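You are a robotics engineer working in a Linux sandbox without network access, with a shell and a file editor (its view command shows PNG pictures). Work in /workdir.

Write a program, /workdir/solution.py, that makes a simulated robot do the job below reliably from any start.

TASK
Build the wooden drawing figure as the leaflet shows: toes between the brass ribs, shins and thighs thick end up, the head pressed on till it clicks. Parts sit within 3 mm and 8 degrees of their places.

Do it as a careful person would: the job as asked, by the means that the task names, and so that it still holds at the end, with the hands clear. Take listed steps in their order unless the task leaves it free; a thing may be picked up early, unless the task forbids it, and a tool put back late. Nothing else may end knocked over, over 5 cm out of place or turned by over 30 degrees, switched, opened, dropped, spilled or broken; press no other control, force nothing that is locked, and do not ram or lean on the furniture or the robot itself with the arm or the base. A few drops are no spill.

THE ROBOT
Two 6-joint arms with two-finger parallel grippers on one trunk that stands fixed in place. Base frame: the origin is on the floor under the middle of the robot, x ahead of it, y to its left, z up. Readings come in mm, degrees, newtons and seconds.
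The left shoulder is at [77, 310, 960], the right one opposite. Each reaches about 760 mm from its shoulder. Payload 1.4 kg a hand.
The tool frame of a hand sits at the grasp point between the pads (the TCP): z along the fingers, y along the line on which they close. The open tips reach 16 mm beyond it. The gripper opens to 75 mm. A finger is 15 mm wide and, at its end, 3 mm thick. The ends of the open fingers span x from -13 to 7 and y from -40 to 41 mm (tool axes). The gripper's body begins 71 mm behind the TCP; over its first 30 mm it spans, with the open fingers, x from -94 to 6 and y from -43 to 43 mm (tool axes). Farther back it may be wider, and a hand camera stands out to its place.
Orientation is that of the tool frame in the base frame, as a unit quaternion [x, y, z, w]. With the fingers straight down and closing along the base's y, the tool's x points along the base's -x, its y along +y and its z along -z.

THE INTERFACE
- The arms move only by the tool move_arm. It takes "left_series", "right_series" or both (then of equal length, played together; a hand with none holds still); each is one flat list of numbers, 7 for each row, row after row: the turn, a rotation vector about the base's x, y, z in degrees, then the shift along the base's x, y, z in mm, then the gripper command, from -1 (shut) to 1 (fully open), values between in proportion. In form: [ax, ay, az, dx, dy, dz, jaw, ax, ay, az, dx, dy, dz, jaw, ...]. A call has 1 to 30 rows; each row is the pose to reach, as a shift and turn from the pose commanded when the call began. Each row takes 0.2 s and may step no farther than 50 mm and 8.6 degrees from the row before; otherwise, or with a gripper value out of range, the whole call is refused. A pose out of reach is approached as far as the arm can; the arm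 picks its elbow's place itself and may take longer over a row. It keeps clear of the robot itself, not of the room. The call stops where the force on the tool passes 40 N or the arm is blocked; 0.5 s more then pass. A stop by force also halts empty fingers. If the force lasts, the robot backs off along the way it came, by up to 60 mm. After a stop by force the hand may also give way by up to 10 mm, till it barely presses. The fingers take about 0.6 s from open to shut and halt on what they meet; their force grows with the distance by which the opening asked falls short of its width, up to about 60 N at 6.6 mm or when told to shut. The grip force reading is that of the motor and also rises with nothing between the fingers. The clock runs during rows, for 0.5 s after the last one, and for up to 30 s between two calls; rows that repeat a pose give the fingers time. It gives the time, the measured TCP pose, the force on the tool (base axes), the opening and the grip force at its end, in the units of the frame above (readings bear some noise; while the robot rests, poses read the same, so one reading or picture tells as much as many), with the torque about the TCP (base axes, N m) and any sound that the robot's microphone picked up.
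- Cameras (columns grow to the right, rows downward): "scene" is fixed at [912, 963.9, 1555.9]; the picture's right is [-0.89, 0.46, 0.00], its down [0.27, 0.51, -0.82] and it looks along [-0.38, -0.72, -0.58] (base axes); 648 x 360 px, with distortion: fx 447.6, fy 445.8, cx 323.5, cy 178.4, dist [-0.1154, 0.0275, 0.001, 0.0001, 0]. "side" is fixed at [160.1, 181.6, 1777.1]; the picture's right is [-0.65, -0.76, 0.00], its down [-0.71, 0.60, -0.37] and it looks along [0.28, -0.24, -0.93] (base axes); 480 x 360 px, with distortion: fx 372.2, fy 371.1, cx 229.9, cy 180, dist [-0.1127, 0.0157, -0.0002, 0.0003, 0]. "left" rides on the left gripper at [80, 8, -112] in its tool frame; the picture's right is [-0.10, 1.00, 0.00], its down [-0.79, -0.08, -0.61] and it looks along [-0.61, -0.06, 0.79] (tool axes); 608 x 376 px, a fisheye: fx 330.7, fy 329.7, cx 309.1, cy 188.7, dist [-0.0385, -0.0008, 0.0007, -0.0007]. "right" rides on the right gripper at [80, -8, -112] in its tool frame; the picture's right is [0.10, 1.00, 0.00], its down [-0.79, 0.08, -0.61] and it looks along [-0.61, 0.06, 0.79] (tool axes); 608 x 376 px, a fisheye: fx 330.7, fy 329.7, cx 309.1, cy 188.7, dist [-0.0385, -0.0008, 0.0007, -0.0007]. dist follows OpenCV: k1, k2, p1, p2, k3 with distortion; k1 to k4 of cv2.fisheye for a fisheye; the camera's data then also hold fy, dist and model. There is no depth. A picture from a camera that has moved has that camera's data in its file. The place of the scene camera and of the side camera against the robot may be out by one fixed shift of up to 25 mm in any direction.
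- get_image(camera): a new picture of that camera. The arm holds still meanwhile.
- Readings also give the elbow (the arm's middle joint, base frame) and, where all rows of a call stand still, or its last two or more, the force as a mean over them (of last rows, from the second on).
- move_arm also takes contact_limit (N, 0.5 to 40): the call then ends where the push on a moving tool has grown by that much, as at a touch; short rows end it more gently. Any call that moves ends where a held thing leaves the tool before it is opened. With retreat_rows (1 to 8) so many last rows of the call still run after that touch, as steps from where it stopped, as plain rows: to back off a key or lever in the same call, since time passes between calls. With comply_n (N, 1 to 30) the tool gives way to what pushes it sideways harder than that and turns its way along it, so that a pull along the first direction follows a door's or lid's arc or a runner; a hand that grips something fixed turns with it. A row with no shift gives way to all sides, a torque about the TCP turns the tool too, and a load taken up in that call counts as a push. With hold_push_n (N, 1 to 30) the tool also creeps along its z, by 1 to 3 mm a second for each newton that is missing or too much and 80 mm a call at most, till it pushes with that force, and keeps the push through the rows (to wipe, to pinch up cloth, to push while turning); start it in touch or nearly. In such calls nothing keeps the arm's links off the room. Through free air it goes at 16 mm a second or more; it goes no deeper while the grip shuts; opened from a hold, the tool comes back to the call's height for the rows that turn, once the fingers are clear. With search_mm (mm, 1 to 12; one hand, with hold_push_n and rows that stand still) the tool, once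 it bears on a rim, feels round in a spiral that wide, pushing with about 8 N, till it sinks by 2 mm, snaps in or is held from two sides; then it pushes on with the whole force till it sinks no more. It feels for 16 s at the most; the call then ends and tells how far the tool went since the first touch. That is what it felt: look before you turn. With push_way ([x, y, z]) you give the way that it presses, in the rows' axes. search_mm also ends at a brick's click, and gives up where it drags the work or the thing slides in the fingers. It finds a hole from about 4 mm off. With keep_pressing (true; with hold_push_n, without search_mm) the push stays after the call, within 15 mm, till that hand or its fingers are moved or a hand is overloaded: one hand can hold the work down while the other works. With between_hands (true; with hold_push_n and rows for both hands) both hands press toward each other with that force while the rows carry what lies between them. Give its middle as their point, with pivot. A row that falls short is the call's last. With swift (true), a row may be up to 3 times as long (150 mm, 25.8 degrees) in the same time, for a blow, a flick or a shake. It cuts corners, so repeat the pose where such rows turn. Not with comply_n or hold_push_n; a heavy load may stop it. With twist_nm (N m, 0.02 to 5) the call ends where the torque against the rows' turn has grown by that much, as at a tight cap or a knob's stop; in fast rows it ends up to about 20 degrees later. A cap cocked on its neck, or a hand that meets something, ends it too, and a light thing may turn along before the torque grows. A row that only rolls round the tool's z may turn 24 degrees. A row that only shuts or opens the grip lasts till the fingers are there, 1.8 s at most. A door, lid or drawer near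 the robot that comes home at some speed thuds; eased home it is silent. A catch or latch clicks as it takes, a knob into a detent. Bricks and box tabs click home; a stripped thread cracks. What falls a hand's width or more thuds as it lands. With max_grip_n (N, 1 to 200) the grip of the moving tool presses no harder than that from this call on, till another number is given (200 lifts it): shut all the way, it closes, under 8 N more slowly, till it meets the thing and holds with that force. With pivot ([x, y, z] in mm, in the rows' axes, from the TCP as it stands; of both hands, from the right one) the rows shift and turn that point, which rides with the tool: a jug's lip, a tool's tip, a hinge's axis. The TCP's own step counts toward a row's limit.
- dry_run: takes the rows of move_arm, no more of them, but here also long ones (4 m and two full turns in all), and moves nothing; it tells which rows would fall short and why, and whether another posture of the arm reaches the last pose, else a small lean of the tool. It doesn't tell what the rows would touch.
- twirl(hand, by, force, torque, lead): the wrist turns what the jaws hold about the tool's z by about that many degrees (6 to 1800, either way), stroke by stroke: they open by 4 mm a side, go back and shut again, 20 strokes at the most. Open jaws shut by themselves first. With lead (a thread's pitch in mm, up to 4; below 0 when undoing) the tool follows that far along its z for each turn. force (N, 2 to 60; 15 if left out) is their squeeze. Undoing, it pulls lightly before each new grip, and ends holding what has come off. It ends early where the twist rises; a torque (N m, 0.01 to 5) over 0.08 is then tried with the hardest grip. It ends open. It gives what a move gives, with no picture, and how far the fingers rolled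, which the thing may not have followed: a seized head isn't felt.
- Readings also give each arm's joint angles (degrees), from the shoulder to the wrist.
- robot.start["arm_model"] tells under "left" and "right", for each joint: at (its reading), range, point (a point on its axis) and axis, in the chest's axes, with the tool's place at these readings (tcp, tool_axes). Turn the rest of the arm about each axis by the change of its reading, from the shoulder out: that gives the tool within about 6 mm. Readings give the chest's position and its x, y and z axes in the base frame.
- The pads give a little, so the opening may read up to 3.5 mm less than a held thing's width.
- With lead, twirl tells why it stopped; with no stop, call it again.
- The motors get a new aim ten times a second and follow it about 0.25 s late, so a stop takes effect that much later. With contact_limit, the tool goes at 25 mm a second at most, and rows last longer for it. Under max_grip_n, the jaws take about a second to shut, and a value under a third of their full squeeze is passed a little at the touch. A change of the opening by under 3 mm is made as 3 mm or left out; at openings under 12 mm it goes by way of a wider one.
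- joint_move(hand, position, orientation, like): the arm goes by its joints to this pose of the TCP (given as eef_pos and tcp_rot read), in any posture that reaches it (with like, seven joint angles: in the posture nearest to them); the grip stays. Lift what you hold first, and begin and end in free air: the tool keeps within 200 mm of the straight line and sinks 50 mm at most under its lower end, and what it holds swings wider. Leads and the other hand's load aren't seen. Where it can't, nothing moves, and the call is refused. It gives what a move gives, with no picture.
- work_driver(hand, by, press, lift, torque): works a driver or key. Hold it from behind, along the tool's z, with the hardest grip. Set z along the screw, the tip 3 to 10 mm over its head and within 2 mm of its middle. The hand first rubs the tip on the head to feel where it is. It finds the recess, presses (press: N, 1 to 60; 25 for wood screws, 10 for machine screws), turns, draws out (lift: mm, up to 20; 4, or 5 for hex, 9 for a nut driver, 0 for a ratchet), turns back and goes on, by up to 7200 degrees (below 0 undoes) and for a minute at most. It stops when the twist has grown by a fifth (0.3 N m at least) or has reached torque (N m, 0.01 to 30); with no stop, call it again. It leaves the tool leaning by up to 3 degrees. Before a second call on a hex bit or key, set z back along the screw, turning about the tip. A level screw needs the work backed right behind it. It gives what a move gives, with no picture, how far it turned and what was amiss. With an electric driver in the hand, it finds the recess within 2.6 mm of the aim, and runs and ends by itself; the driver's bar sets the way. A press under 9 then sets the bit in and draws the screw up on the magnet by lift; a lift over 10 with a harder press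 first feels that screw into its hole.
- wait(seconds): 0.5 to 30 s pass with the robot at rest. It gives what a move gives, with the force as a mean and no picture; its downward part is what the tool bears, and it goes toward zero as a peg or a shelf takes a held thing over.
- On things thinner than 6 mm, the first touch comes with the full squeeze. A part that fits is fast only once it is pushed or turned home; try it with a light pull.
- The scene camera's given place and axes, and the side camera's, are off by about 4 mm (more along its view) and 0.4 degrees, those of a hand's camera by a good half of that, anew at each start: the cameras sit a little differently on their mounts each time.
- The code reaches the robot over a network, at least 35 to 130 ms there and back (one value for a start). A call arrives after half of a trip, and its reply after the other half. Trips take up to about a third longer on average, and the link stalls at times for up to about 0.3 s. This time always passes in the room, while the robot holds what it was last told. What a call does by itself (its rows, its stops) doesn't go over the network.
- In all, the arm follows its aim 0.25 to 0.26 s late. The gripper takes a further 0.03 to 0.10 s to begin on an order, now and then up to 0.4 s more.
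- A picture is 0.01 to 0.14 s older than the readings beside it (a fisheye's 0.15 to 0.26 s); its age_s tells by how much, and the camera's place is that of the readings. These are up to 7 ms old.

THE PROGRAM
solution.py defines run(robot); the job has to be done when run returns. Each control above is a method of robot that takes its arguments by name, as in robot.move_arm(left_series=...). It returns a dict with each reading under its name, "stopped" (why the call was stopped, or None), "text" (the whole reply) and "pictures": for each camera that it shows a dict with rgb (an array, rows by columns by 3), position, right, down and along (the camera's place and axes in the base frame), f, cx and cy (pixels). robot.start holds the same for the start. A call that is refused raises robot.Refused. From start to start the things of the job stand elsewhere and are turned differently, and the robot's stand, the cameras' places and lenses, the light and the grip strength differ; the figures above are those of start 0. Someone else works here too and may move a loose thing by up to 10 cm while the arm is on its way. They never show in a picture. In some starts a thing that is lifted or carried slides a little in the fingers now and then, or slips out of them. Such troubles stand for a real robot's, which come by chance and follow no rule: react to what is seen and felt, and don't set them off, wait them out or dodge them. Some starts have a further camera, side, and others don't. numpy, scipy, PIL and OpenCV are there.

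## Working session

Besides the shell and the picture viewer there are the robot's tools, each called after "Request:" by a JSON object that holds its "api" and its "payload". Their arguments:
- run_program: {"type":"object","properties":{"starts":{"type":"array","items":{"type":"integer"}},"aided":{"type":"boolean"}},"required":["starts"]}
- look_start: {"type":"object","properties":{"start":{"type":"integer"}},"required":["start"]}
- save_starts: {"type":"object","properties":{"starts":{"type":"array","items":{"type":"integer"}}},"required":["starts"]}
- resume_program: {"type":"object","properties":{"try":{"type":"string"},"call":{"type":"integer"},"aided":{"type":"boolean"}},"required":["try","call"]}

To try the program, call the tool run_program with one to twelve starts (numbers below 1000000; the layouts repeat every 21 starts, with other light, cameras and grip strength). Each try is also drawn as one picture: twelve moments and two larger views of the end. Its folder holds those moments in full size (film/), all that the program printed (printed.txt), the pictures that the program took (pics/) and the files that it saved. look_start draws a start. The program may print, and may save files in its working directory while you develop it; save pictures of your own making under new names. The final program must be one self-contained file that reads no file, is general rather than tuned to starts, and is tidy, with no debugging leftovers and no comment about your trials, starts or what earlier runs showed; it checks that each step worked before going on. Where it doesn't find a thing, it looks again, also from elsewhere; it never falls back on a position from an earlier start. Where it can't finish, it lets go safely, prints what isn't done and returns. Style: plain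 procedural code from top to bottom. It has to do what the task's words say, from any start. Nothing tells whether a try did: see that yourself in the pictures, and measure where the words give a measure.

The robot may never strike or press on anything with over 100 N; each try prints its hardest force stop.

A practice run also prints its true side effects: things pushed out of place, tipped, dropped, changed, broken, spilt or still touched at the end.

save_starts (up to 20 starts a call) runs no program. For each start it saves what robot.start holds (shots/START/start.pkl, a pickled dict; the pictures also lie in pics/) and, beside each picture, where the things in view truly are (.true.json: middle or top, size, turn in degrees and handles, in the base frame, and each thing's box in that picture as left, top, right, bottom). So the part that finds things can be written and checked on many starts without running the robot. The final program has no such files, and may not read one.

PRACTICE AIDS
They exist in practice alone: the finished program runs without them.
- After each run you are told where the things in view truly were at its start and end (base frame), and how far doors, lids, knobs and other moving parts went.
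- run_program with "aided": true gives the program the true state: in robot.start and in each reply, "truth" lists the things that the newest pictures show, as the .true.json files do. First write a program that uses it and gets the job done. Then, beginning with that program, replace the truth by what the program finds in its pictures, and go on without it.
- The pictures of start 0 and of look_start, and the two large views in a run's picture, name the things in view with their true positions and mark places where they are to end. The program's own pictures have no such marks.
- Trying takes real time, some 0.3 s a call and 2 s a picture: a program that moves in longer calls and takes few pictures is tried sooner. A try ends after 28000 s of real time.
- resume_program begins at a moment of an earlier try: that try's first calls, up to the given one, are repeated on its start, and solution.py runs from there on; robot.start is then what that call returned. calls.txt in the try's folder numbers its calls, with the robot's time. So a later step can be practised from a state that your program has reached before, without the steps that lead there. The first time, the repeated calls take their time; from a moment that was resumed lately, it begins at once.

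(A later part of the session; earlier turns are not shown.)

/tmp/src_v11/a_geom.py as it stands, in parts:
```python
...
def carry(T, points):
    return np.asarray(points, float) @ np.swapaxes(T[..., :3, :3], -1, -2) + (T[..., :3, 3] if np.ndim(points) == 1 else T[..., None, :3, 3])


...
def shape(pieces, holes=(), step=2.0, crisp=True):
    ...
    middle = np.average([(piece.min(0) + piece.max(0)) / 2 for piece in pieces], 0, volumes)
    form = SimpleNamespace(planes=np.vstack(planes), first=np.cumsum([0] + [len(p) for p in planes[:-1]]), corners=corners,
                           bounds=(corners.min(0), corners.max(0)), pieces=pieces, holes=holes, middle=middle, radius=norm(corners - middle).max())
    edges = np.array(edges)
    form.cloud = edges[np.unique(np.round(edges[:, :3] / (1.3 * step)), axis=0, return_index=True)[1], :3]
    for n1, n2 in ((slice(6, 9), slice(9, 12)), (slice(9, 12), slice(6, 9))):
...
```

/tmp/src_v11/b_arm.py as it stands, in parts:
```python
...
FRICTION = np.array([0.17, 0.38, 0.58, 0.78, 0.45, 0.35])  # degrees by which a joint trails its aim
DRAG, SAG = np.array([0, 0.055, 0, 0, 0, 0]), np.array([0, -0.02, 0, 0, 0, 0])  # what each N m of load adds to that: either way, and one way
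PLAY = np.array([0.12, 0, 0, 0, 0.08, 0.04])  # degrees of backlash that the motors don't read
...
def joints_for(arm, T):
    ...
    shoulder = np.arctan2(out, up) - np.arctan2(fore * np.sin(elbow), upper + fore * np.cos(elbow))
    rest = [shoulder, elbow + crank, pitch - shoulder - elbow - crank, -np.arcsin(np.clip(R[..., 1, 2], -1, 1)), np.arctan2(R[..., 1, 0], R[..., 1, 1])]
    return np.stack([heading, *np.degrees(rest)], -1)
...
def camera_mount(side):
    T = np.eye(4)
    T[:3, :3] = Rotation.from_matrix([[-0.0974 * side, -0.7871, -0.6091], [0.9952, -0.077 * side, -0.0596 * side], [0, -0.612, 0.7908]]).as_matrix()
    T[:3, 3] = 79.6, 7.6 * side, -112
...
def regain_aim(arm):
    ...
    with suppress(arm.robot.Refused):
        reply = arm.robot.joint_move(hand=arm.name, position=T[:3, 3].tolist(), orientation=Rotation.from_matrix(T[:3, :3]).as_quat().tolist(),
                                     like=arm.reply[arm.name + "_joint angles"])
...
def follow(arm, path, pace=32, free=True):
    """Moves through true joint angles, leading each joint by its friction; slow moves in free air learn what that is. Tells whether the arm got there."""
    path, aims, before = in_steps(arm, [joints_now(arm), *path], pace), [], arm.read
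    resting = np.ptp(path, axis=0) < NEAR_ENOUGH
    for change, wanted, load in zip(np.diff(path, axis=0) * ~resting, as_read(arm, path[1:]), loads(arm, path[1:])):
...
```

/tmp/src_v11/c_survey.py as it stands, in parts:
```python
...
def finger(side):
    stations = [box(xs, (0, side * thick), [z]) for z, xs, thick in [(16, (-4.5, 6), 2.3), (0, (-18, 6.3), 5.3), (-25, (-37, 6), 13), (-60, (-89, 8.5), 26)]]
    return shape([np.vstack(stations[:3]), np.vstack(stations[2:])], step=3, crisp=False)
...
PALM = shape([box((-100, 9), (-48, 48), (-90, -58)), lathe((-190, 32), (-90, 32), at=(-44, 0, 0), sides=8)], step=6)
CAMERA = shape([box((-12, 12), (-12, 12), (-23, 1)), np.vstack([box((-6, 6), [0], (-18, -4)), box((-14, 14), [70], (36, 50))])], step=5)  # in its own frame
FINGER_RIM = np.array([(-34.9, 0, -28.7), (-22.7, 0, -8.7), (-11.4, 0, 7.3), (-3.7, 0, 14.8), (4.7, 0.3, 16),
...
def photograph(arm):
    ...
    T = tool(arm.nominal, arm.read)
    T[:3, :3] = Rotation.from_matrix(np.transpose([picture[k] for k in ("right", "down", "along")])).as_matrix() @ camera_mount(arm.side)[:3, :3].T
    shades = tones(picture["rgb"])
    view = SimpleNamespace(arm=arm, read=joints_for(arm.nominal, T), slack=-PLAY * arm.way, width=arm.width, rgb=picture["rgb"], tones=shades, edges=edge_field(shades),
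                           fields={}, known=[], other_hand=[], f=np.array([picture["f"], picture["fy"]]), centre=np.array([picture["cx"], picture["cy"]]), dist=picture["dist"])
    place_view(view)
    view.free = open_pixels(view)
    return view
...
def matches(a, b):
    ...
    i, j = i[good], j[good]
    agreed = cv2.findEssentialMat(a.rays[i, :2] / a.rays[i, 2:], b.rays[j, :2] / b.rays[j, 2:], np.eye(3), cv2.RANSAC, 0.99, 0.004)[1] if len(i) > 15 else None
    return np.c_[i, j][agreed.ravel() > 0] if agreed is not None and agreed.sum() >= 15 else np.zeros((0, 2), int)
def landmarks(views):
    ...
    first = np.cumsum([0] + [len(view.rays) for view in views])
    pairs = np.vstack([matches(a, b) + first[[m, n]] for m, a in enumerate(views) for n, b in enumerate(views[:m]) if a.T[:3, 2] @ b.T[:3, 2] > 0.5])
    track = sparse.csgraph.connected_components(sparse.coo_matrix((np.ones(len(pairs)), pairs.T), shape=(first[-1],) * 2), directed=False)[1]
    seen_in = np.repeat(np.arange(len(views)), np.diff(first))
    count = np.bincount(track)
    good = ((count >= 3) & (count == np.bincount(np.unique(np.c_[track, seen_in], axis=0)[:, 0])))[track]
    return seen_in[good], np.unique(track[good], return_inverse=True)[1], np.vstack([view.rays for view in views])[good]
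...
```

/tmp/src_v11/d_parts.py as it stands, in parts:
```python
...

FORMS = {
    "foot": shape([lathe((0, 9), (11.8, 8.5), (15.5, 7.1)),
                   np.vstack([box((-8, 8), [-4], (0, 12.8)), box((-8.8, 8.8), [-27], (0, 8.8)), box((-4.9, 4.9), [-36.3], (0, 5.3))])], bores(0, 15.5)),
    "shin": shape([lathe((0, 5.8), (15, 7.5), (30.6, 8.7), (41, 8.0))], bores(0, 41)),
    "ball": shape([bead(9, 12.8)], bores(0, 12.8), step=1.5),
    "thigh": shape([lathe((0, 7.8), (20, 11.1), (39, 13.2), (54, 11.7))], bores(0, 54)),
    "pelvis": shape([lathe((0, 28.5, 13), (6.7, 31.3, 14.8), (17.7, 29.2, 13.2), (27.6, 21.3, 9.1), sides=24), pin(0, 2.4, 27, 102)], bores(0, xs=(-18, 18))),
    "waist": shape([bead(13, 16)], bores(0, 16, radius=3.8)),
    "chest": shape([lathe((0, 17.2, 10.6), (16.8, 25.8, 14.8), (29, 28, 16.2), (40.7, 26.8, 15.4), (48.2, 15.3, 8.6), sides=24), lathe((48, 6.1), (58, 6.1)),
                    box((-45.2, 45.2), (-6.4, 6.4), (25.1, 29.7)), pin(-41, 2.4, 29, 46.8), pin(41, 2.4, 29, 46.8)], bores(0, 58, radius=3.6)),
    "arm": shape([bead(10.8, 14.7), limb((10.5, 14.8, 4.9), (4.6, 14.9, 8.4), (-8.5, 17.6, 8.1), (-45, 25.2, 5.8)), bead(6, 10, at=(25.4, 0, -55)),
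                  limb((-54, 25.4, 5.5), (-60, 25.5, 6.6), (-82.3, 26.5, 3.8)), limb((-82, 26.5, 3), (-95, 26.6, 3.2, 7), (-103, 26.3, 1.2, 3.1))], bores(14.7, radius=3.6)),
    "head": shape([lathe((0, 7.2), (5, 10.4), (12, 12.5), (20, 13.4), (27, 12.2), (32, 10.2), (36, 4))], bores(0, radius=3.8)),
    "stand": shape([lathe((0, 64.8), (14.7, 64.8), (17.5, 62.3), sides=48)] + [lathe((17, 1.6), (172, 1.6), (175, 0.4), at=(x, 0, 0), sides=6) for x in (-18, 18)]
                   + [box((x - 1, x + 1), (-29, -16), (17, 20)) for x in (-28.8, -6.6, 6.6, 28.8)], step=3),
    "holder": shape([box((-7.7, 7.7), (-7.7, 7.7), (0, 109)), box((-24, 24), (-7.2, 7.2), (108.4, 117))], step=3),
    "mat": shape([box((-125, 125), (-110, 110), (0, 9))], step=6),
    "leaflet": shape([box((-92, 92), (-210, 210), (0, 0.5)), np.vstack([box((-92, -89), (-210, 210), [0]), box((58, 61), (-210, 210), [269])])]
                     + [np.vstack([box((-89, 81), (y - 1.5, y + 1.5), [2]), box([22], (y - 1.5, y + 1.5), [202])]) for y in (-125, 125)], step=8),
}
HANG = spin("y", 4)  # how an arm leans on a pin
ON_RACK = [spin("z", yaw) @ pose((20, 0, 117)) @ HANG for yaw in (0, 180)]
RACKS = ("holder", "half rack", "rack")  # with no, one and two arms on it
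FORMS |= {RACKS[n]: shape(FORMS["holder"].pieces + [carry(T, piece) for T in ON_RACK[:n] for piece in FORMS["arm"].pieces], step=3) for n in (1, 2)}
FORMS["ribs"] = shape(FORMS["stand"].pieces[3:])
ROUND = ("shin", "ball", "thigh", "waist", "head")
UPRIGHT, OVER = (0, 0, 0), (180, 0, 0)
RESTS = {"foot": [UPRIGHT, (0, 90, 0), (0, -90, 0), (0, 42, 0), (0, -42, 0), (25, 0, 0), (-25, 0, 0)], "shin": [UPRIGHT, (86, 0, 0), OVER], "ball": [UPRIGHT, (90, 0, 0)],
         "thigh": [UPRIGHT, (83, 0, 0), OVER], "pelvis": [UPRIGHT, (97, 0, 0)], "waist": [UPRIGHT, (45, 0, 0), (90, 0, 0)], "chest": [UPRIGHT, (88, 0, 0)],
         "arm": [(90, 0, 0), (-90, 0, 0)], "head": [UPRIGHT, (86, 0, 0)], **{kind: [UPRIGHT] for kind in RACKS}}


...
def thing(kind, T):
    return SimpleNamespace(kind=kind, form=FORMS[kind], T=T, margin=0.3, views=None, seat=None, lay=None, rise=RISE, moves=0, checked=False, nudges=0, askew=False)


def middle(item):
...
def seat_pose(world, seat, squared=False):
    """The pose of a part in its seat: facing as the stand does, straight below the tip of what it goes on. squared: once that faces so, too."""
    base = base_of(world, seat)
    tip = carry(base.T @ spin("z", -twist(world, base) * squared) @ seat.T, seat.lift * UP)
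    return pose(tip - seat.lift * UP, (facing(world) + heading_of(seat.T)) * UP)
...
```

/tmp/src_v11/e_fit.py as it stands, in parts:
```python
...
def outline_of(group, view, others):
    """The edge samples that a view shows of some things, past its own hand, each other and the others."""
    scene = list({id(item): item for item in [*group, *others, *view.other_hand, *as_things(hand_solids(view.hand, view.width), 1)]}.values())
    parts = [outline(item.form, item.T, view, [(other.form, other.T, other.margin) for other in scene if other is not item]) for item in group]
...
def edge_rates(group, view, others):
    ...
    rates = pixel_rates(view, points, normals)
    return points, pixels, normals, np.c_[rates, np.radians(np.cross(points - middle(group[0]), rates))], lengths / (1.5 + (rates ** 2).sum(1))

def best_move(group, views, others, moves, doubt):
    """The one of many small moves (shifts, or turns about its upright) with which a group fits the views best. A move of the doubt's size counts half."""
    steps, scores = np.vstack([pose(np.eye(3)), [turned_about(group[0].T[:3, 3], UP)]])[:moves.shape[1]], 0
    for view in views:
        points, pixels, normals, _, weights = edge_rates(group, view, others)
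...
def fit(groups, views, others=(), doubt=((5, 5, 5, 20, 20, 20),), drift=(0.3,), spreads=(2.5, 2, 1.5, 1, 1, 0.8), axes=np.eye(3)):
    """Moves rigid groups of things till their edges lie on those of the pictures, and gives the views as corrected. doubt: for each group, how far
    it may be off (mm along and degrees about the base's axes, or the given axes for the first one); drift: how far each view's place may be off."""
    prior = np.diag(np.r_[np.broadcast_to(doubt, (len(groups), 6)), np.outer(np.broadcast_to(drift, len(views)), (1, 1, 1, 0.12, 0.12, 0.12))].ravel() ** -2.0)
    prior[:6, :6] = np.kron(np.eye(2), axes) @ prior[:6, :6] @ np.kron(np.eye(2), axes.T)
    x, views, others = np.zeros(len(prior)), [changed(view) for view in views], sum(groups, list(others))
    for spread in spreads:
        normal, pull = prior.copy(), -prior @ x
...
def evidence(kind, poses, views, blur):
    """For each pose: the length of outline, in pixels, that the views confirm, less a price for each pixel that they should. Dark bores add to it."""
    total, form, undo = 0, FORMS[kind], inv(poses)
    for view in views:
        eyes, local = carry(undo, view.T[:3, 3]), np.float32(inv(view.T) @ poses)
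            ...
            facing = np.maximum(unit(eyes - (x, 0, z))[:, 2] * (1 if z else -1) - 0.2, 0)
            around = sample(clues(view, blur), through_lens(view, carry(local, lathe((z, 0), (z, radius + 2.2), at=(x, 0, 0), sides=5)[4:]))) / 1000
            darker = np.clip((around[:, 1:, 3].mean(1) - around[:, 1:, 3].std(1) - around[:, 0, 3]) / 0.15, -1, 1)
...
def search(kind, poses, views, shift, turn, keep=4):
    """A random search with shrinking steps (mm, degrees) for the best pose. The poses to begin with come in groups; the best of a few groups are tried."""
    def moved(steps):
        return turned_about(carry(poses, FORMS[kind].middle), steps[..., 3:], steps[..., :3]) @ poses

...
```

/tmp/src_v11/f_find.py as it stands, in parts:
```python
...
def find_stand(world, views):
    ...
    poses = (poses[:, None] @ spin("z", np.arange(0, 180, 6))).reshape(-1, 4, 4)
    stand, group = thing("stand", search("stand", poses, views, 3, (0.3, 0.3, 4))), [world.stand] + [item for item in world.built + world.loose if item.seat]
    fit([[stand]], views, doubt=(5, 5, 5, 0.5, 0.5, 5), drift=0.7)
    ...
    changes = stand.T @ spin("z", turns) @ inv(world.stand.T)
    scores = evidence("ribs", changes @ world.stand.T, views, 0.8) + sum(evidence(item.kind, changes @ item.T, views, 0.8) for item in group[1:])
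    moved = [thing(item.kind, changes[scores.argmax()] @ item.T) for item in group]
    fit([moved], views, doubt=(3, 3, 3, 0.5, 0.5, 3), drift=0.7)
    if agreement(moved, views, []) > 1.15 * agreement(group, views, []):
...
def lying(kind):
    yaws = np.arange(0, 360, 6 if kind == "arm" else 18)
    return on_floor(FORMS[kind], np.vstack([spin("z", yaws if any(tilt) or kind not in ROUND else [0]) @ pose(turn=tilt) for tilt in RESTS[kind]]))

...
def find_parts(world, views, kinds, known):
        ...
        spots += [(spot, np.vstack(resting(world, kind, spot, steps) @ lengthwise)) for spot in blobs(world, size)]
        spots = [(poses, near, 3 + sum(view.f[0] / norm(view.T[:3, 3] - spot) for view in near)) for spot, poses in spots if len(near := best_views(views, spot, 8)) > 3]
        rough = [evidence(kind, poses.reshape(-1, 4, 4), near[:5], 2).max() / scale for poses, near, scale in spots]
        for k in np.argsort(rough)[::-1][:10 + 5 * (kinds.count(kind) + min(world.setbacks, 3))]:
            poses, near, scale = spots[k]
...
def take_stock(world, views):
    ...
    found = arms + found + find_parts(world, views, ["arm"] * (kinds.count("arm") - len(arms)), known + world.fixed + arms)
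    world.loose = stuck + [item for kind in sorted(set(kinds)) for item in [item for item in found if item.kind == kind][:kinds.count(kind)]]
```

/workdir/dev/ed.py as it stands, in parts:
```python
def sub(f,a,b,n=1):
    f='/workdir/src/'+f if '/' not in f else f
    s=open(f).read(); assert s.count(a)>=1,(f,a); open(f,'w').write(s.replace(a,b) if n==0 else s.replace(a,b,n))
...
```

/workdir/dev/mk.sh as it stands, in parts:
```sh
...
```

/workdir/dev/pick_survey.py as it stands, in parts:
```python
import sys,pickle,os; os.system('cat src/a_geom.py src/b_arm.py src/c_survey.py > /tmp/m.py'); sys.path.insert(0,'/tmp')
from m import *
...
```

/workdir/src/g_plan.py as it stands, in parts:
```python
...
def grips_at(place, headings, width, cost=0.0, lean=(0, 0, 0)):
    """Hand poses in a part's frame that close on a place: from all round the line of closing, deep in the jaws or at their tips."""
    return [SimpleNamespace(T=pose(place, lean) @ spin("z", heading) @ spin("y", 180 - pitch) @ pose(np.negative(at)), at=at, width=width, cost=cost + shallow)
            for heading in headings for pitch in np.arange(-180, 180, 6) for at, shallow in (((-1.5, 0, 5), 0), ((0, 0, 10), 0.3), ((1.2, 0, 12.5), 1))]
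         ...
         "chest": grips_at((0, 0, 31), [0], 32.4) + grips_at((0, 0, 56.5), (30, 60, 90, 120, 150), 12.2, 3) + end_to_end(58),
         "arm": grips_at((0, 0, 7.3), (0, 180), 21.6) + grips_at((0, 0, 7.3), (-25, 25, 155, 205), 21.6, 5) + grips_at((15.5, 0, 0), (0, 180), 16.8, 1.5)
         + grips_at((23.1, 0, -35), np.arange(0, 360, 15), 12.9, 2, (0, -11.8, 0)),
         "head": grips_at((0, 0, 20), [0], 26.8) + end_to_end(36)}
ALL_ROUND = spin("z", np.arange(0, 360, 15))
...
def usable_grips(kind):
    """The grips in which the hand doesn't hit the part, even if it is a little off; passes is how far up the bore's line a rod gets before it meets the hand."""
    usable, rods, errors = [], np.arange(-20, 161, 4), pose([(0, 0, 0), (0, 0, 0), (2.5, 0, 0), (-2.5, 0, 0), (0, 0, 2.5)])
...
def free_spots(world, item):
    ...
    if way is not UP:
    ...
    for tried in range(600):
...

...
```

```bash
cd /workdir && cat > /tmp/e4.py <<'EOF'
import sys,re; sys.path[:0]=['dev']
from ed import *
def line(f,start,new,count=1):
    p='/workdir/src/'+f; L=open(p).read().split('\n'); I=[i for i,l in enumerate(L) if l.lstrip().startswith(start)]
    assert len(I)==1,(f,start,I); L[I[0]:I[0]+count]=new.strip('\n').split('\n'); open(p,'w').write('\n'.join(L))
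f='a_geom.py'
line(f,'return np.asarray(points, float) @ np.swapaxes','''
    shift = T[..., :3, 3] if np.ndim(points) == 1 else T[..., None, :3, 3]
    return np.asarray(points, float) @ np.swapaxes(T[..., :3, :3], -1, -2) + shift''')
line(f,'form = SimpleNamespace(planes=','''
    form = SimpleNamespace(planes=np.vstack(planes), first=np.cumsum([0] + [len(p) for p in planes[:-1]]), corners=corners,
                           bounds=(corners.min(0), corners.max(0)), pieces=pieces, holes=holes, middle=middle,
                           radius=norm(corners - middle).max())''',2)
f='b_arm.py'
line(f,'DRAG, SAG =','''
DRAG = np.array([0, 0.055, 0, 0, 0, 0])  # what each N m of load adds to that, either way
SAG = np.array([0, -0.02, 0, 0, 0, 0])  # and one way''')
line(f,'rest = [shoulder, elbow + crank','''
    wrist = [-np.arcsin(np.clip(R[..., 1, 2], -1, 1)), np.arctan2(R[..., 1, 0], R[..., 1, 1])]
    rest = [shoulder, elbow + crank, pitch - shoulder - elbow - crank, *wrist]''')
line(f,'T[:3, :3] = Rotation.from_matrix([[-0.0974','''
    axes = [[-0.0974 * side, -0.7871, -0.6091], [0.9952, -0.077 * side, -0.0596 * side], [0, -0.612, 0.7908]]
    T[:3, :3] = Rotation.from_matrix(axes).as_matrix()''')
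line(f,'reply = arm.robot.joint_move(','''
        reply = arm.robot.joint_move(hand=arm.name, position=T[:3, 3].tolist(), like=arm.reply[arm.name + "_joint angles"],
                                     orientation=Rotation.from_matrix(T[:3, :3]).as_quat().tolist())''',2)
line(f,'"""Moves through true joint angles','''
    """Moves through true joint angles, leading each joint by its friction; slow moves in free air learn what that is.
    Tells whether the arm got there."""''')
f='c_survey.py'
line(f,'stations = [box(xs','''
    sections = [(16, (-4.5, 6), 2.3), (0, (-18, 6.3), 5.3), (-25, (-37, 6), 13), (-60, (-89, 8.5), 26)]
    stations = [box(xs, (0, side * thick), [z]) for z, xs, thick in sections]''')
line(f,'CAMERA = shape(','''
CAMERA = shape([box((-12, 12), (-12, 12), (-23, 1)),  # in its own frame
                np.vstack([box((-6, 6), [0], (-18, -4)), box((-14, 14), [70], (36, 50))])], step=5)''')
line(f,'T[:3, :3] = Rotation.from_matrix(np.transpose([picture','''
    axes = Rotation.from_matrix(np.transpose([picture[k] for k in ("right", "down", "along")])).as_matrix()
    T[:3, :3] = axes @ camera_mount(arm.side)[:3, :3].T''')
line(f,'view = SimpleNamespace(arm=arm, read=','''
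    view = SimpleNamespace(arm=arm, read=joints_for(arm.nominal, T), slack=-PLAY * arm.way, width=arm.width, rgb=picture["rgb"],
                           tones=shades, edges=edge_field(shades), fields={}, known=[], other_hand=[], dist=picture["dist"],
                           f=np.array([picture["f"], picture["fy"]]), centre=np.array([picture["cx"], picture["cy"]]))''',2)
line(f,'agreed = cv2.findEssentialMat','''
    flat = a.rays[i, :2] / a.rays[i, 2:], b.rays[j, :2] / b.rays[j, 2:]
    agreed = cv2.findEssentialMat(*flat, np.eye(3), cv2.RANSAC, 0.99, 0.004)[1] if len(i) > 15 else None''')
line(f,'pairs = np.vstack([matches','''
    pairs = np.vstack([matches(a, b) + first[[m, n]] for m, a in enumerate(views) for n, b in enumerate(views[:m])
                       if a.T[:3, 2] @ b.T[:3, 2] > 0.5])
    graph = sparse.coo_matrix((np.ones(len(pairs)), pairs.T), shape=(first[-1],) * 2)
    track = sparse.csgraph.connected_components(graph, directed=False)[1]''',2)
f='d_parts.py'
between(f,'FORMS = {','HANG =','''FORMS = {
    "foot": shape([lathe((0, 9), (11.8, 8.5), (15.5, 7.1)),
                   np.vstack([box((-8, 8), [-4], (0, 12.8)), box((-8.8, 8.8), [-27], (0, 8.8)), box((-4.9, 4.9), [-36.3], (0, 5.3))])],
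                  bores(0, 15.5)),
    "shin": shape([lathe((0, 5.8), (15, 7.5), (30.6, 8.7), (41, 8.0))], bores(0, 41)),
    "ball": shape([bead(9, 12.8)], bores(0, 12.8), step=1.5),
    "thigh": shape([lathe((0, 7.8), (20, 11.1), (39, 13.2), (54, 11.7))], bores(0, 54)),
    "pelvis": shape([lathe((0, 28.5, 13), (6.7, 31.3, 14.8), (17.7, 29.2, 13.2), (27.6, 21.3, 9.1), sides=24), pin(0, 2.4, 27, 102)],
                    bores(0, xs=(-18, 18))),
    "waist": shape([bead(13, 16)], bores(0, 16, radius=3.8)),
    "chest": shape([lathe((0, 17.2, 10.6), (16.8, 25.8, 14.8), (29, 28, 16.2), (40.7, 26.8, 15.4), (48.2, 15.3, 8.6), sides=24),
                    lathe((48, 6.1), (58, 6.1)), box((-45.2, 45.2), (-6.4, 6.4), (25.1, 29.7)),
                    pin(-41, 2.4, 29, 46.8), pin(41, 2.4, 29, 46.8)], bores(0, 58, radius=3.6)),
    "arm": shape([bead(10.8, 14.7), limb((10.5, 14.8, 4.9), (4.6, 14.9, 8.4), (-8.5, 17.6, 8.1), (-45, 25.2, 5.8)),
                  bead(6, 10, at=(25.4, 0, -55)), limb((-54, 25.4, 5.5), (-60, 25.5, 6.6), (-82.3, 26.5, 3.8)),
                  limb((-82, 26.5, 3), (-95, 26.6, 3.2, 7), (-103, 26.3, 1.2, 3.1))], bores(14.7, radius=3.6)),
    "head": shape([lathe((0, 7.2), (5, 10.4), (12, 12.5), (20, 13.4), (27, 12.2), (32, 10.2), (36, 4))], bores(0, radius=3.8)),
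    "stand": shape([lathe((0, 64.8), (14.7, 64.8), (17.5, 62.3), sides=48)]
                   + [lathe((17, 1.6), (172, 1.6), (175, 0.4), at=(x, 0, 0), sides=6) for x in (-18, 18)]
                   + [box((x - 1, x + 1), (-29, -16), (17, 20)) for x in (-28.8, -6.6, 6.6, 28.8)], step=3),
    "holder": shape([box((-7.7, 7.7), (-7.7, 7.7), (0, 109)), box((-24, 24), (-7.2, 7.2), (108.4, 117))], step=3),
    "mat": shape([box((-125, 125), (-110, 110), (0, 9))], step=6),
    "leaflet": shape([box((-92, 92), (-210, 210), (0, 0.5)),
                      np.vstack([box((-92, -89), (-210, 210), [0]), box((58, 61), (-210, 210), [269])])]
                     + [np.vstack([box((-89, 81), (y - 1.5, y + 1.5), [2]), box([22], (y - 1.5, y + 1.5), [202])])
                        for y in (-125, 125)], step=8),
}
''')
line(f,'FORMS |= {RACKS','''
FORMS |= {RACKS[n]: shape(FORMS["holder"].pieces + [carry(T, piece) for T in ON_RACK[:n] for piece in FORMS["arm"].pieces], step=3)
          for n in (1, 2)}''')
line(f,'RESTS = {','''
RESTS = {"foot": [UPRIGHT, (0, 90, 0), (0, -90, 0), (0, 42, 0), (0, -42, 0), (25, 0, 0), (-25, 0, 0)],
         "shin": [UPRIGHT, (86, 0, 0), OVER], "ball": [UPRIGHT, (90, 0, 0)], "thigh": [UPRIGHT, (83, 0, 0), OVER],
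         "pelvis": [UPRIGHT, (97, 0, 0)], "waist": [UPRIGHT, (45, 0, 0), (90, 0, 0)], "chest": [UPRIGHT, (88, 0, 0)],''',2)
line(f,'return SimpleNamespace(kind=kind, form=FORMS[kind]','''
    return SimpleNamespace(kind=kind, form=FORMS[kind], T=T, margin=0.3, views=None, seat=None, lay=None, rise=RISE,
                           moves=0, checked=False, nudges=0, askew=False)''')
line(f,'"""The pose of a part in its seat','''
    """The pose of a part in its seat: facing as the stand does, straight below the tip of what it goes on.
    squared: once that faces so, too."""''')
f='e_fit.py'
line(f,'scene = list({id(item)','''
    own_hand = as_things(hand_solids(view.hand, view.width), 1)
    scene = {id(item): item for item in [*group, *others, *view.other_hand, *own_hand]}.values()
    parts = [outline(item.form, item.T, view, [(other.form, other.T, other.margin) for other in scene if other is not item])
             for item in group]''',2)
line(f,'return points, pixels, normals, np.c_[rates','''
    turn_rates = np.radians(np.cross(points - middle(group[0]), rates))
    return points, pixels, normals, np.c_[rates, turn_rates], lengths / (1.5 + (rates ** 2).sum(1))''')
line(f,'"""The one of many small moves','''
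    """The one of many small moves (shifts, or turns about its upright) with which a group fits the views best.
    A move of the doubt's size counts half."""''')
line(f,'"""Moves rigid groups of things','''
    """Moves rigid groups of things till their edges lie on those of the pictures, and gives the views as corrected.
    doubt: for each group, how far it may be off (mm along and degrees about the base's axes, or the given axes for the first one).
    drift: how far each view's place may be off."""
    drifts = np.outer(np.broadcast_to(drift, len(views)), (1, 1, 1, 0.12, 0.12, 0.12))
    prior = np.diag(np.r_[np.broadcast_to(doubt, (len(groups), 6)), drifts].ravel() ** -2.0)''',3)
line(f,'"""For each pose: the length of outline','''
    """For each pose: the length of outline, in pixels, that the views confirm, less a price for each pixel that they should.
    Dark bores add to it."""''')
line(f,'around = sample(clues(view, blur)','''
            mouth = lathe((z, 0), (z, radius + 2.2), at=(x, 0, 0), sides=5)[4:]
            around = sample(clues(view, blur), through_lens(view, carry(local, mouth))) / 1000''')
line(f,'"""A random search with shrinking','''
    """A random search with shrinking steps (mm, degrees) for the best pose. The poses to begin with come in groups;
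    the best of a few groups are tried."""''')
f='f_find.py'
line(f,'stand, group = thing("stand"','''
    stand = thing("stand", search("stand", poses, views, 3, (0.3, 0.3, 4)))
    group = [world.stand] + [item for item in world.built + world.loose if item.seat]''')
line(f,'scores = evidence("ribs"','''
    scores = evidence("ribs", changes @ world.stand.T, views, 0.8)
    scores = scores + sum(evidence(item.kind, changes @ item.T, views, 0.8) for item in group[1:])''')
line(f,'return on_floor(FORMS[kind], np.vstack([spin','''
    turns = [spin("z", yaws if any(tilt) or kind not in ROUND else [0]) @ pose(turn=tilt) for tilt in RESTS[kind]]
    return on_floor(FORMS[kind], np.vstack(turns))''')
line(f,'spots = [(poses, near, 3 + sum','''
        spots = [(poses, near, 3 + sum(view.f[0] / norm(view.T[:3, 3] - spot) for view in near))
                 for spot, poses in spots if len(near := best_views(views, spot, 8)) > 3]''')
line(f,'world.loose = stuck + [item for kind','''
    world.loose = stuck
    for kind in sorted(set(kinds)):
        world.loose += [item for item in found if item.kind == kind][:kinds.count(kind)]''')
f='g_plan.py'
line(f,'return [SimpleNamespace(T=pose(place, lean)','''
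    depths = ((-1.5, 0, 5), 0), ((0, 0, 10), 0.3), ((1.2, 0, 12.5), 1)
    return [SimpleNamespace(T=pose(place, lean) @ spin("z", heading) @ spin("y", 180 - pitch) @ pose(np.negative(at)),
                            at=at, width=width, cost=cost + shallow)
            for heading in headings for pitch in np.arange(-180, 180, 6) for at, shallow in depths]''',2)
line(f,'"arm": grips_at((0, 0, 7.3)','''
         "arm": grips_at((0, 0, 7.3), (0, 180), 21.6) + grips_at((0, 0, 7.3), (-25, 25, 155, 205), 21.6, 5)
         + grips_at((15.5, 0, 0), (0, 180), 16.8, 1.5) + grips_at((23.1, 0, -35), np.arange(0, 360, 15), 12.9, 2, (0, -11.8, 0)),''',2)
line(f,'"""The grips in which the hand','''
    """The grips in which the hand doesn't hit the part, even if it is a little off.
    passes is how far up the bore's line a rod gets before it meets the hand."""''')
line(f,'fence, grid = ConvexHull(known)','''
    bare = cv2.dilate(world.marks, disc(17))[::6, ::6] < 0.25 + 0.2 * world.setbacks
    fence, grid = ConvexHull(known).equations, table_grid(2)[::6, ::6][bare]''')
line(f,'"""Checks the hand\'s ways to and from','''
    """Checks the hand's ways to and from a hold at the part's own place (0), its seat (1) or another.
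    Gives its cost and how far above it the hand has to stop."""''')
line(f,'space = np.minimum(space, may_hold(world, arm, item, pose(np.linspace','''
        backing = pose(np.linspace(0, RISE, 11)[:, None] * way) @ hand
        space = np.minimum(space, may_hold(world, arm, item, backing, grip.width + SLACK).min())''')
line(f,'"""For each of these hand poses on a part','''
    """For each of these hand poses on a part at a place: the cost of the arm's posture;
    infinite out of reach or where the table is in the way."""''')
line(f,'"""The cheapest way to get a part to a seat','''
    """The cheapest way to get a part to a seat, with so many stops on the table; with no seat, to any free spot.
    Gives its first carry, or None. later: the world in which the part is to go on from its first stop."""''',2)
line(f,'places = np.array([item.T, seat_pose(later','''
    rests = rest_poses(later, item, detours != 1) if detours or not seat else []
    places = np.array([item.T, seat_pose(later, seat) if seat else item.T] + rests)''')
line(f,'costs = np.float32([[first_guess','''
    costs = np.float32([[first_guess(world, arm, item, places[n], in_part, tops[n], 0.7 if n < 2 else 0.5) for n in number]
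                        for arm in world.arms])''')
line(f,'chain, cost = cheapest_chain(','''
        wary_costs = np.where(np.isnan(stops), costs + 0.01 * tried, costs)
        chain, cost = cheapest_chain(wary_costs, grip_cost, detours, number == 1 if seat else number > 1)''')
line(f,'return SimpleNamespace(arm=world.arms[chain[0][0]]','''
            return SimpleNamespace(arm=world.arms[chain[0][0]], item=item, seat=None if detours else seat, grip=grips[chain[0][2]],
                                   cost=cost, start=start, end=end, stop=stops[chain[1]])''',2)
line(f,'"""Ways in which an arm\'s nearly shut','''
    """Ways in which nearly shut fingertips can push at a spot of a seated part till that sits straight, the easiest first."""''')
line(f,'end, grip = pose(-past','''
        end = pose(-past * (1 + 0.4 * item.nudges) * out) @ hands[touch]
        grip = SimpleNamespace(T=inv(item.T) @ hands[start], width=1 - SLACK)''')
line(f,'yield SimpleNamespace(arm=arm, item=item, grip=grip, start=start','''
                stroke = np.array([pressed, shift @ pressed, shift @ start])
                yield SimpleNamespace(arm=arm, item=item, grip=grip, start=start, stroke=stroke, cost=cost)''')
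f='h_look.py'
line(f,'"""Finds the held part and what it goes on','''
    """Finds the held part and what it goes on in the holder's view and the other hand's.
    The part counts as slid only where that fits clearly better."""''')
f='i_work.py'
line(f,'"""Sets a gripped part straight','''
    """Sets a gripped part straight on its pin or rod and draws it off in short pulls. The soft arm yields aslant,
    so each pull aims that way to give an upright force. Where the part binds, it is let down again."""''',2)
line(f,'views = look_twice(world, helper, item, [own]','''
    tip = carry(seat_pose(world, seat), lattice((-3, 3), (-3, 3), seat.lift - np.array([-1, 5, 10])))
    views = look_twice(world, helper, item, [own], tip)''')
line(f,'"""Finds a part that should be in its seat','''
    """Finds a part that should be in its seat, with two more views where the first two leave a doubt.
    Gives how high it sits, if it is there."""''')
line(f,'"""Makes sure that a part has sunk','''
    """Makes sure that a part has sunk into its seat and sits straight. One that is askew is nudged;
    if that is no use, it counts as loose again."""''')
line(f,'world = SimpleNamespace(arms=arms, mats=level','''
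    world = SimpleNamespace(arms=arms, mats=level(arms, views), stand=thing("stand", np.eye(4)), stand_seen=[], fixed=[], built=[],
                            loose=[], vacated=[], refuted=[], setbacks=0, lost=False, dice=np.random.default_rng(0))''',2)
line(f,'wary = changed(world, fixed','''
    column = shape([lathe((world.table, 125), (top, 125))], step=12), pose((*world.stand.T[:2, 3], 0))
    wary = changed(world, fixed=world.fixed + as_things([column]))''')
line(f,'missing = [seat.kind for step in STEPS','''
    done = [item.seat for item in world.built if item.checked and not item.askew]
    missing = [seat.kind for step in STEPS for seat in step if all(other is not seat for other in done)]''')
EOF
python3 /tmp/e4.py && awk 'length($0)>140 {print FILENAME":"FNR": "$0}' src/*.py
cat > dev/same.py <<'EOF'
# replays a run with two sources and compares the calls
import sys; sys.path[:0]=['dev']
from rep import *
run,src,n=sys.argv[1],sys.argv[2],int(sys.argv[3])
m=build(sorted(glob.glob(src+'/*.py'))); R=Replay(run); R.log=R.log[:n]; calls=[]
class T:
    start=R.start; Refused=R.Refused
    def __getattr__(s,name):
        def c(**k): calls.append((name,k)); return getattr(R,name)(**k)
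        return c
try: m.run(T())
except Done as e: print('done',e)
pickle.dump(calls,open(sys.argv[4],'wb'))
EOF
(OMP_NUM_THREADS=1 timeout 560 python3 dev/same.py 042_start54 /tmp/src_v11 330 /tmp/c1.pkl & OMP_NUM_THREADS=1 timeout 560 python3 dev/same.py 042_start54 src 330 /tmp/c2.pkl; wait); python3 -c "
import pickle; a,b=[pickle.load(open(f'/tmp/c{k}.pkl','rb')) for k in (1,2)]; print(len(a),len(b),a==b)"
```

```text
done 330 wait
done 330 wait
330 330 True
```

```bash
cd /workdir && cp -r src /tmp/src_v12 && sh dev/mk.sh && df -h /workdir | tail -1
```

```text
/dev/vda        252G   13G   69G  16% /
```

Request:
{"api": "run_program", "payload": {"starts": [63,68,70,72,73,77]}}

```text
start 63: the program ran to its end; ended at 2943 s after 1226 calls; force stops 0; side effects: none; picture: runs/045_start63/film.png
truly, at the start (base frame, mm): figure stand middle [477.0, -92.0, 817.0], turned 173.0 degrees; wooden foot middle [366.0, 7.0, 738.0], turned -91.0 degrees; wooden foot middle [474.0, 66.0, 745.0], turned 129.0 degrees; wooden shin middle [419.0, 159.0, 759.0], turned -81.0 degrees; wooden shin middle [470.0, 288.0, 759.0], turned -81.0 degrees; small joint ball middle [588.0, -62.0, 736.0], turned 114.0 degrees; small joint ball middle [315.0, 256.0, 736.0], turned -68.0 degrees; wooden thigh middle [545.0, 168.0, 766.0], turned 40.0 degrees; wooden thigh middle [410.0, 218.0, 766.0], turned -81.0 degrees; small joint ball middle [608.0, 188.0, 739.0], turned 90.0 degrees; small joint ball middle [373.0, 282.0, 745.0], turned 104.0 degrees; wooden pelvis middle [341.0, -372.0, 781.0], turned -31.0 degrees; large waist ball middle [618.0, -309.0, 738.0], turned -3.0 degrees; wooden chest middle [326.0, -220.0, 759.0], turned -98.0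 degrees; wooden arm middle [540.0, -382.0, 811.0], turned -90.0 degrees; wooden arm middle [540.0, -328.0, 811.0], turned 90.0 degrees
truly, at the end (base frame, mm): figure stand middle [477.0, -92.0, 817.0], turned 173.0 degrees; wooden foot middle [496.0, -80.0, 756.0], turned 174.0 degrees; wooden foot middle [461.0, -76.0, 756.0], turned 172.0 degrees; wooden shin middle [459.0, -89.0, 784.0], turned -80.0 degrees; wooden shin middle [495.0, -94.0, 784.0], turned 144.0 degrees; small joint ball middle [459.0, -90.0, 878.0], turned 73.0 degrees; small joint ball middle [495.0, -94.0, 811.0], turned -37.0 degrees; wooden thigh middle [495.0, -94.0, 845.0], turned 78.0 degrees; wooden thigh middle [459.0, -90.0, 845.0], turned -88.0 degrees; small joint ball middle [496.0, -94.0, 878.0], turned -22.0 degrees; small joint ball middle [459.0, -89.0, 811.0], turned 135.0 degrees; wooden pelvis middle [478.0, -91.0, 935.0], turned -7.0 degrees; large waist ball middle [477.0, -91.0, 920.0], turned 81.0 degrees; wooden chest middle [478.0, -91.0, 957.0], turned 172.0 degrees; wooden arm middle [526.0, -98.0, 916.0], turned -8.0 degrees; wooden arm middle [430.0, -84.0, 916.0], turned 172.0 degrees
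Setback: the hand met something beside the waist
The figure is built.

start 68: the program ran to its end; ended at 2587 s after 1083 calls; force stops 0; side effects: none; picture: runs/045_start68/film.png
truly, at the start (base frame, mm): figure stand middle [449.0, -69.0, 817.0], turned -87.0 degrees; wooden foot middle [350.0, 44.0, 738.0], turned -57.0 degrees; wooden foot middle [330.0, -32.0, 738.0], turned 12.0 degrees; wooden shin middle [419.0, 150.0, 759.0], turned -91.0 degrees; wooden shin middle [491.0, 268.0, 759.0], turned -91.0 degrees; small joint ball middle [335.0, -102.0, 736.0], turned -149.0 degrees; small joint ball middle [568.0, 217.0, 745.0], turned 140.0 degrees; wooden thigh middle [571.0, 142.0, 766.0], turned 92.0 degrees; wooden thigh middle [420.0, 210.0, 766.0], turned -91.0 degrees; small joint ball middle [474.0, 362.0, 736.0], turned -114.0 degrees; small joint ball middle [564.0, 68.0, 745.0], turned -27.0 degrees; wooden pelvis middle [607.0, -193.0, 781.0], turned -95.0 degrees; large waist ball middle [319.0, -318.0, 738.0], turned -152.0 degrees; wooden chest middle [404.0, -245.0, 768.0], turned -70.0 degrees; wooden arm middle [540.0, -382.0, 811.0], turned -90.0 degrees; wooden arm middle [540.0, -328.0, 811.0], turned 90.0 degrees
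truly, at the end (base frame, mm): figure stand middle [449.0, -69.0, 817.0], turned -86.0 degrees; wooden foot middle [436.0, -88.0, 756.0], turned -86.0 degrees; wooden foot middle [434.0, -52.0, 756.0], turned -89.0 degrees; wooden shin middle [451.0, -87.0, 784.0], turned -132.0 degrees; wooden shin middle [448.0, -50.0, 784.0], turned -97.0 degrees; small joint ball middle [450.0, -87.0, 878.0], turned -91.0 degrees; small joint ball middle [450.0, -86.0, 811.0], turned -148.0 degrees; wooden thigh middle [450.0, -87.0, 845.0], turned 4.0 degrees; wooden thigh middle [448.0, -51.0, 845.0], turned -176.0 degrees; small joint ball middle [447.0, -51.0, 878.0], turned -164.0 degrees; small joint ball middle [447.0, -51.0, 811.0], turned -37.0 degrees; wooden pelvis middle [448.0, -69.0, 935.0], turned -86.0 degrees; large waist ball middle [447.0, -69.0, 920.0], turned -54.0 degrees; wooden chest middle [448.0, -69.0, 957.0], turned -86.0 degrees; wooden arm middle [451.0, -117.0, 916.0], turned -86.0 degrees; wooden arm middle [444.0, -21.0, 916.0], turned 94.0 degrees
The figure is built.

start 70: the program ran to its end; ended at 3170 s after 1462 calls; force stops 0; side effects: none; picture: runs/045_start70/film.png
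truly, at the start (base frame, mm): figure stand middle [548.0, -24.0, 817.0], turned -74.0 degrees; wooden foot middle [540.0, 420.0, 738.0], turned 108.0 degrees; wooden foot middle [619.0, 366.0, 738.0], turned 63.0 degrees; wooden shin middle [478.0, 171.0, 759.0], turned -90.0 degrees; wooden shin middle [548.0, 291.0, 759.0], turned -90.0 degrees; small joint ball middle [396.0, 297.0, 736.0], turned -39.0 degrees; small joint ball middle [412.0, 32.0, 736.0], turned -106.0 degrees; wooden thigh middle [599.0, 180.0, 766.0], turned 54.0 degrees; wooden thigh middle [466.0, 243.0, 766.0], turned -40.0 degrees; small joint ball middle [381.0, 219.0, 736.0], turned -12.0 degrees; small joint ball middle [548.0, 247.0, 745.0], turned 158.0 degrees; wooden pelvis middle [547.0, -306.0, 790.0], turned 40.0 degrees; large waist ball middle [391.0, -217.0, 738.0], turned 84.0 degrees; wooden chest middle [508.0, -208.0, 768.0], turned -16.0 degrees; wooden arm middle [608.0, -350.0, 811.0], turned -86.0 degrees; wooden arm middle [604.0, -295.0, 811.0], turned 94.0 degrees
truly, at the end (base frame, mm): figure stand middle [548.0, -24.0, 817.0], turned -74.0 degrees; wooden foot middle [541.0, -44.0, 756.0], turned -73.0 degrees; wooden foot middle [530.0, -10.0, 756.0], turned -74.0 degrees; wooden shin middle [543.0, -6.0, 784.0], turned -147.0 degrees; wooden shin middle [554.0, -41.0, 784.0], turned -48.0 degrees; small joint ball middle [553.0, -41.0, 878.0], turned -30.0 degrees; small joint ball middle [553.0, -41.0, 811.0], turned -123.0 degrees; wooden thigh middle [553.0, -41.0, 845.0], turned -9.0 degrees; wooden thigh middle [544.0, -6.0, 845.0], turned -112.0 degrees; small joint ball middle [543.0, -6.0, 878.0], turned -94.0 degrees; small joint ball middle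 [543.0, -6.0, 811.0], turned -172.0 degrees; wooden pelvis middle [549.0, -24.0, 935.0], turned 106.0 degrees; large waist ball middle [549.0, -24.0, 920.0], turned 154.0 degrees; wooden chest middle [549.0, -25.0, 957.0], turned -74.0 degrees; wooden arm middle [563.0, -71.0, 916.0], turned -74.0 degrees; wooden arm middle [536.0, 22.0, 916.0], turned 106.0 degrees
Setback: the ball has moved
Setback: the ball doesn't go on
Setback: the ball doesn't go on
Setback: the ball isn't where it was
The figure is built.

start 72: the program ran to its end; ended at 5970 s after 2600 calls; force stops 0; side effects: none; picture: runs/045_start72/film.png
truly, at the start (base frame, mm): figure stand middle [452.0, -96.0, 817.0], turned -80.0 degrees; wooden foot middle [314.0, -134.0, 738.0], turned 145.0 degrees; wooden foot middle [497.0, 47.0, 747.0], turned 37.0 degrees; wooden shin middle [360.0, 135.0, 759.0], turned -90.0 degrees; wooden shin middle [444.0, 229.0, 759.0], turned 111.0 degrees; small joint ball middle [343.0, -40.0, 736.0], turned 17.0 degrees; small joint ball middle [273.0, 263.0, 736.0], turned 146.0 degrees; wooden thigh middle [500.0, 135.0, 766.0], turned -90.0 degrees; wooden thigh middle [360.0, 195.0, 766.0], turned -90.0 degrees; small joint ball middle [539.0, 178.0, 745.0], turned -99.0 degrees; small joint ball middle [443.0, 372.0, 736.0], turned -9.0 degrees; wooden pelvis middle [433.0, -393.0, 790.0], turned 155.0 degrees; large waist ball middle [414.0, -255.0, 747.0], turned 122.0 degrees; wooden chest middle [512.0, -515.0, 759.0], turned 109.0 degrees; wooden arm middle [490.0, -383.0, 811.0], turned -90.0 degrees; wooden arm middle [490.0, -328.0, 811.0], turned 90.0 degrees
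truly, at the end (base frame, mm): figure stand middle [452.0, -96.0, 817.0], turned -80.0 degrees; wooden foot middle [436.0, -81.0, 756.0], turned -79.0 degrees; wooden foot middle [442.0, -116.0, 756.0], turned -79.0 degrees; wooden shin middle [455.0, -113.0, 784.0], turned -88.0 degrees; wooden shin middle [449.0, -78.0, 784.0], turned 113.0 degrees; small joint ball middle [455.0, -114.0, 811.0], turned 74.0 degrees; small joint ball middle [449.0, -77.0, 811.0], turned 56.0 degrees; wooden thigh middle [449.0, -78.0, 845.0], turned -144.0 degrees; wooden thigh middle [455.0, -113.0, 845.0], turned -87.0 degrees; wooden pelvis middle [452.0, -96.0, 935.0], turned -81.0 degrees; large waist ball middle [453.0, -97.0, 920.0], turned 112.0 degrees; wooden chest middle [453.0, -96.0, 957.0], turned 93.0 degrees; wooden arm middle [363.0, 103.0, 749.0], turned -120.0 degrees; wooden arm middle [455.0, -145.0, 916.0], turned -87.0 degrees; wooden head middle [501.0, -222.0, 752.0], turned -170.0 degrees; leg parts board middle [429.0, 164.0, 740.0], turned -90.0 degrees
Setback: no grip gets a arm to its place
Setback: no grip gets a arm to its place
Setback: the arm isn't where it was
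Setback: the arm isn't where it was
Setback: the arm isn't where it was
Setback: the arm has moved
Setback: the arm isn't where it was
Setback: the arm isn't where it was
^^^
  File "solution.py", line 445, in photograph
    take_readings(arm, arm.robot.wait(seconds=0.5))
                       ~~~~~~~~~~~~~~^^^^^^^^^^^^^
  File "solution.py", line 2051, in call
    if len(s.log) > 2600: raise _TooLong()
                          ^^^^^^^^^^^^^^^^
<run_path>._TooLong

start 73: the program ran to its end; ended at 2801 s after 1179 calls; force stops 0; side effects: none; picture: runs/045_start73/film.png
truly, at the start (base frame, mm): figure stand middle [504.0, -62.0, 817.0], turned 86.0 degrees; wooden foot middle [319.0, 6.0, 738.0], turned -14.0 degrees; wooden foot middle [529.0, 335.0, 738.0], turned 147.0 degrees; wooden shin middle [410.0, 135.0, 759.0], turned -90.0 degrees; wooden shin middle [466.0, 264.0, 759.0], turned -81.0 degrees; small joint ball middle [633.0, -30.0, 736.0], turned -106.0 degrees; small joint ball middle [492.0, 65.0, 745.0], turned -65.0 degrees; wooden thigh middle [550.0, 135.0, 766.0], turned -90.0 degrees; wooden thigh middle [410.0, 195.0, 766.0], turned -90.0 degrees; small joint ball middle [602.0, 343.0, 736.0], turned -68.0 degrees; small joint ball middle [584.0, 299.0, 736.0], turned -139.0 degrees; wooden pelvis middle [375.0, -182.0, 781.0], turned 10.0 degrees; large waist ball middle [368.0, -351.0, 743.0], turned 66.0 degrees; wooden chest middle [347.0, -442.0, 759.0], turned -62.0 degrees; wooden arm middle [549.0, -434.0, 811.0], turned -98.0 degrees; wooden arm middle [556.0, -380.0, 811.0], turned 82.0 degrees
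truly, at the end (base frame, mm): figure stand middle [504.0, -62.0, 817.0], turned 86.0 degrees; wooden foot middle [516.0, -82.0, 756.0], turned 86.0 degrees; wooden foot middle [519.0, -45.0, 756.0], turned 89.0 degrees; wooden shin middle [503.0, -81.0, 784.0], turned -108.0 degrees; wooden shin middle [505.0, -44.0, 784.0], turned -64.0 degrees; small joint ball middle [505.0, -45.0, 811.0], turned -103.0 degrees; small joint ball middle [502.0, -80.0, 811.0], turned -77.0 degrees; wooden thigh middle [505.0, -44.0, 845.0], turned -144.0 degrees; wooden thigh middle [503.0, -81.0, 845.0], turned -126.0 degrees; small joint ball middle [505.0, -44.0, 878.0], turned -97.0 degrees; small joint ball middle [503.0, -80.0, 878.0], turned 126.0 degrees; wooden pelvis middle [503.0, -62.0, 935.0], turned 87.0 degrees; large waist ball middle [502.0, -63.0, 920.0], turned 92.0 degrees; wooden chest middle [503.0, -61.0, 957.0], turned 87.0 degrees; wooden arm middle [501.0, -110.0, 916.0], turned -93.0 degrees; wooden arm middle [505.0, -13.0, 916.0], turned 87.0 degrees
Setback: the hand met something beside the arm
The figure is built.

start 77: the program ran to its end; ended at 2861 s after 1207 calls; force stops 0; side effects: none; picture: runs/045_start77/film.png
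truly, at the start (base frame, mm): figure stand middle [467.0, 22.0, 817.0], turned -89.0 degrees; wooden foot middle [434.0, 377.0, 747.0], turned 114.0 degrees; wooden foot middle [601.0, 117.0, 738.0], turned 4.0 degrees; wooden shin middle [410.0, 235.0, 759.0], turned -90.0 degrees; wooden shin middle [480.0, 355.0, 759.0], turned -90.0 degrees; small joint ball middle [332.0, 259.0, 736.0], turned 117.0 degrees; small joint ball middle [381.0, 388.0, 745.0], turned 99.0 degrees; wooden thigh middle [537.0, 237.0, 766.0], turned -11.0 degrees; wooden thigh middle [410.0, 295.0, 766.0], turned -90.0 degrees; small joint ball middle [328.0, 159.0, 736.0], turned 113.0 degrees; small joint ball middle [340.0, 61.0, 736.0], turned -128.0 degrees; wooden pelvis middle [331.0, -196.0, 781.0], turned -146.0 degrees; large waist ball middle [584.0, -438.0, 738.0], turned -104.0 degrees; wooden chest middle [463.0, -428.0, 759.0], turned -164.0 degrees; wooden arm middle [540.0, -283.0, 811.0], turned -90.0 degrees; wooden arm middle [540.0, -228.0, 811.0], turned 90.0 degrees
truly, at the end (base frame, mm): figure stand middle [467.0, 22.0, 817.0], turned -89.0 degrees; wooden foot middle [453.0, 4.0, 756.0], turned -88.0 degrees; wooden foot middle [453.0, 39.0, 756.0], turned -89.0 degrees; wooden shin middle [467.0, 39.0, 784.0], turned -164.0 degrees; wooden shin middle [466.0, 4.0, 784.0], turned -63.0 degrees; small joint ball middle [467.0, 40.0, 811.0], turned -17.0 degrees; small joint ball middle [466.0, 40.0, 878.0], turned 140.0 degrees; wooden thigh middle [468.0, 3.0, 845.0], turned -67.0 degrees; wooden thigh middle [467.0, 40.0, 845.0], turned -64.0 degrees; small joint ball middle [468.0, 4.0, 811.0], turned 102.0 degrees; wooden pelvis middle [467.0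, 21.0, 935.0], turned -88.0 degrees; large waist ball middle [467.0, 21.0, 920.0], turned -40.0 degrees; wooden chest middle [467.0, 21.0, 957.0], turned -89.0 degrees; wooden arm middle [468.0, -27.0, 916.0], turned -89.0 degrees; wooden arm middle [466.0, 69.0, 916.0], turned 91.0 degrees; wooden head middle [467.0, 21.0, 1005.0], turned -149.0 degrees
Setback: the foot has moved
Setback: the foot isn't where it was
Setback: the right arm was stopped
Setback: the right arm was stopped
Setback: the hand met something beside the waist
The figure is built.
```

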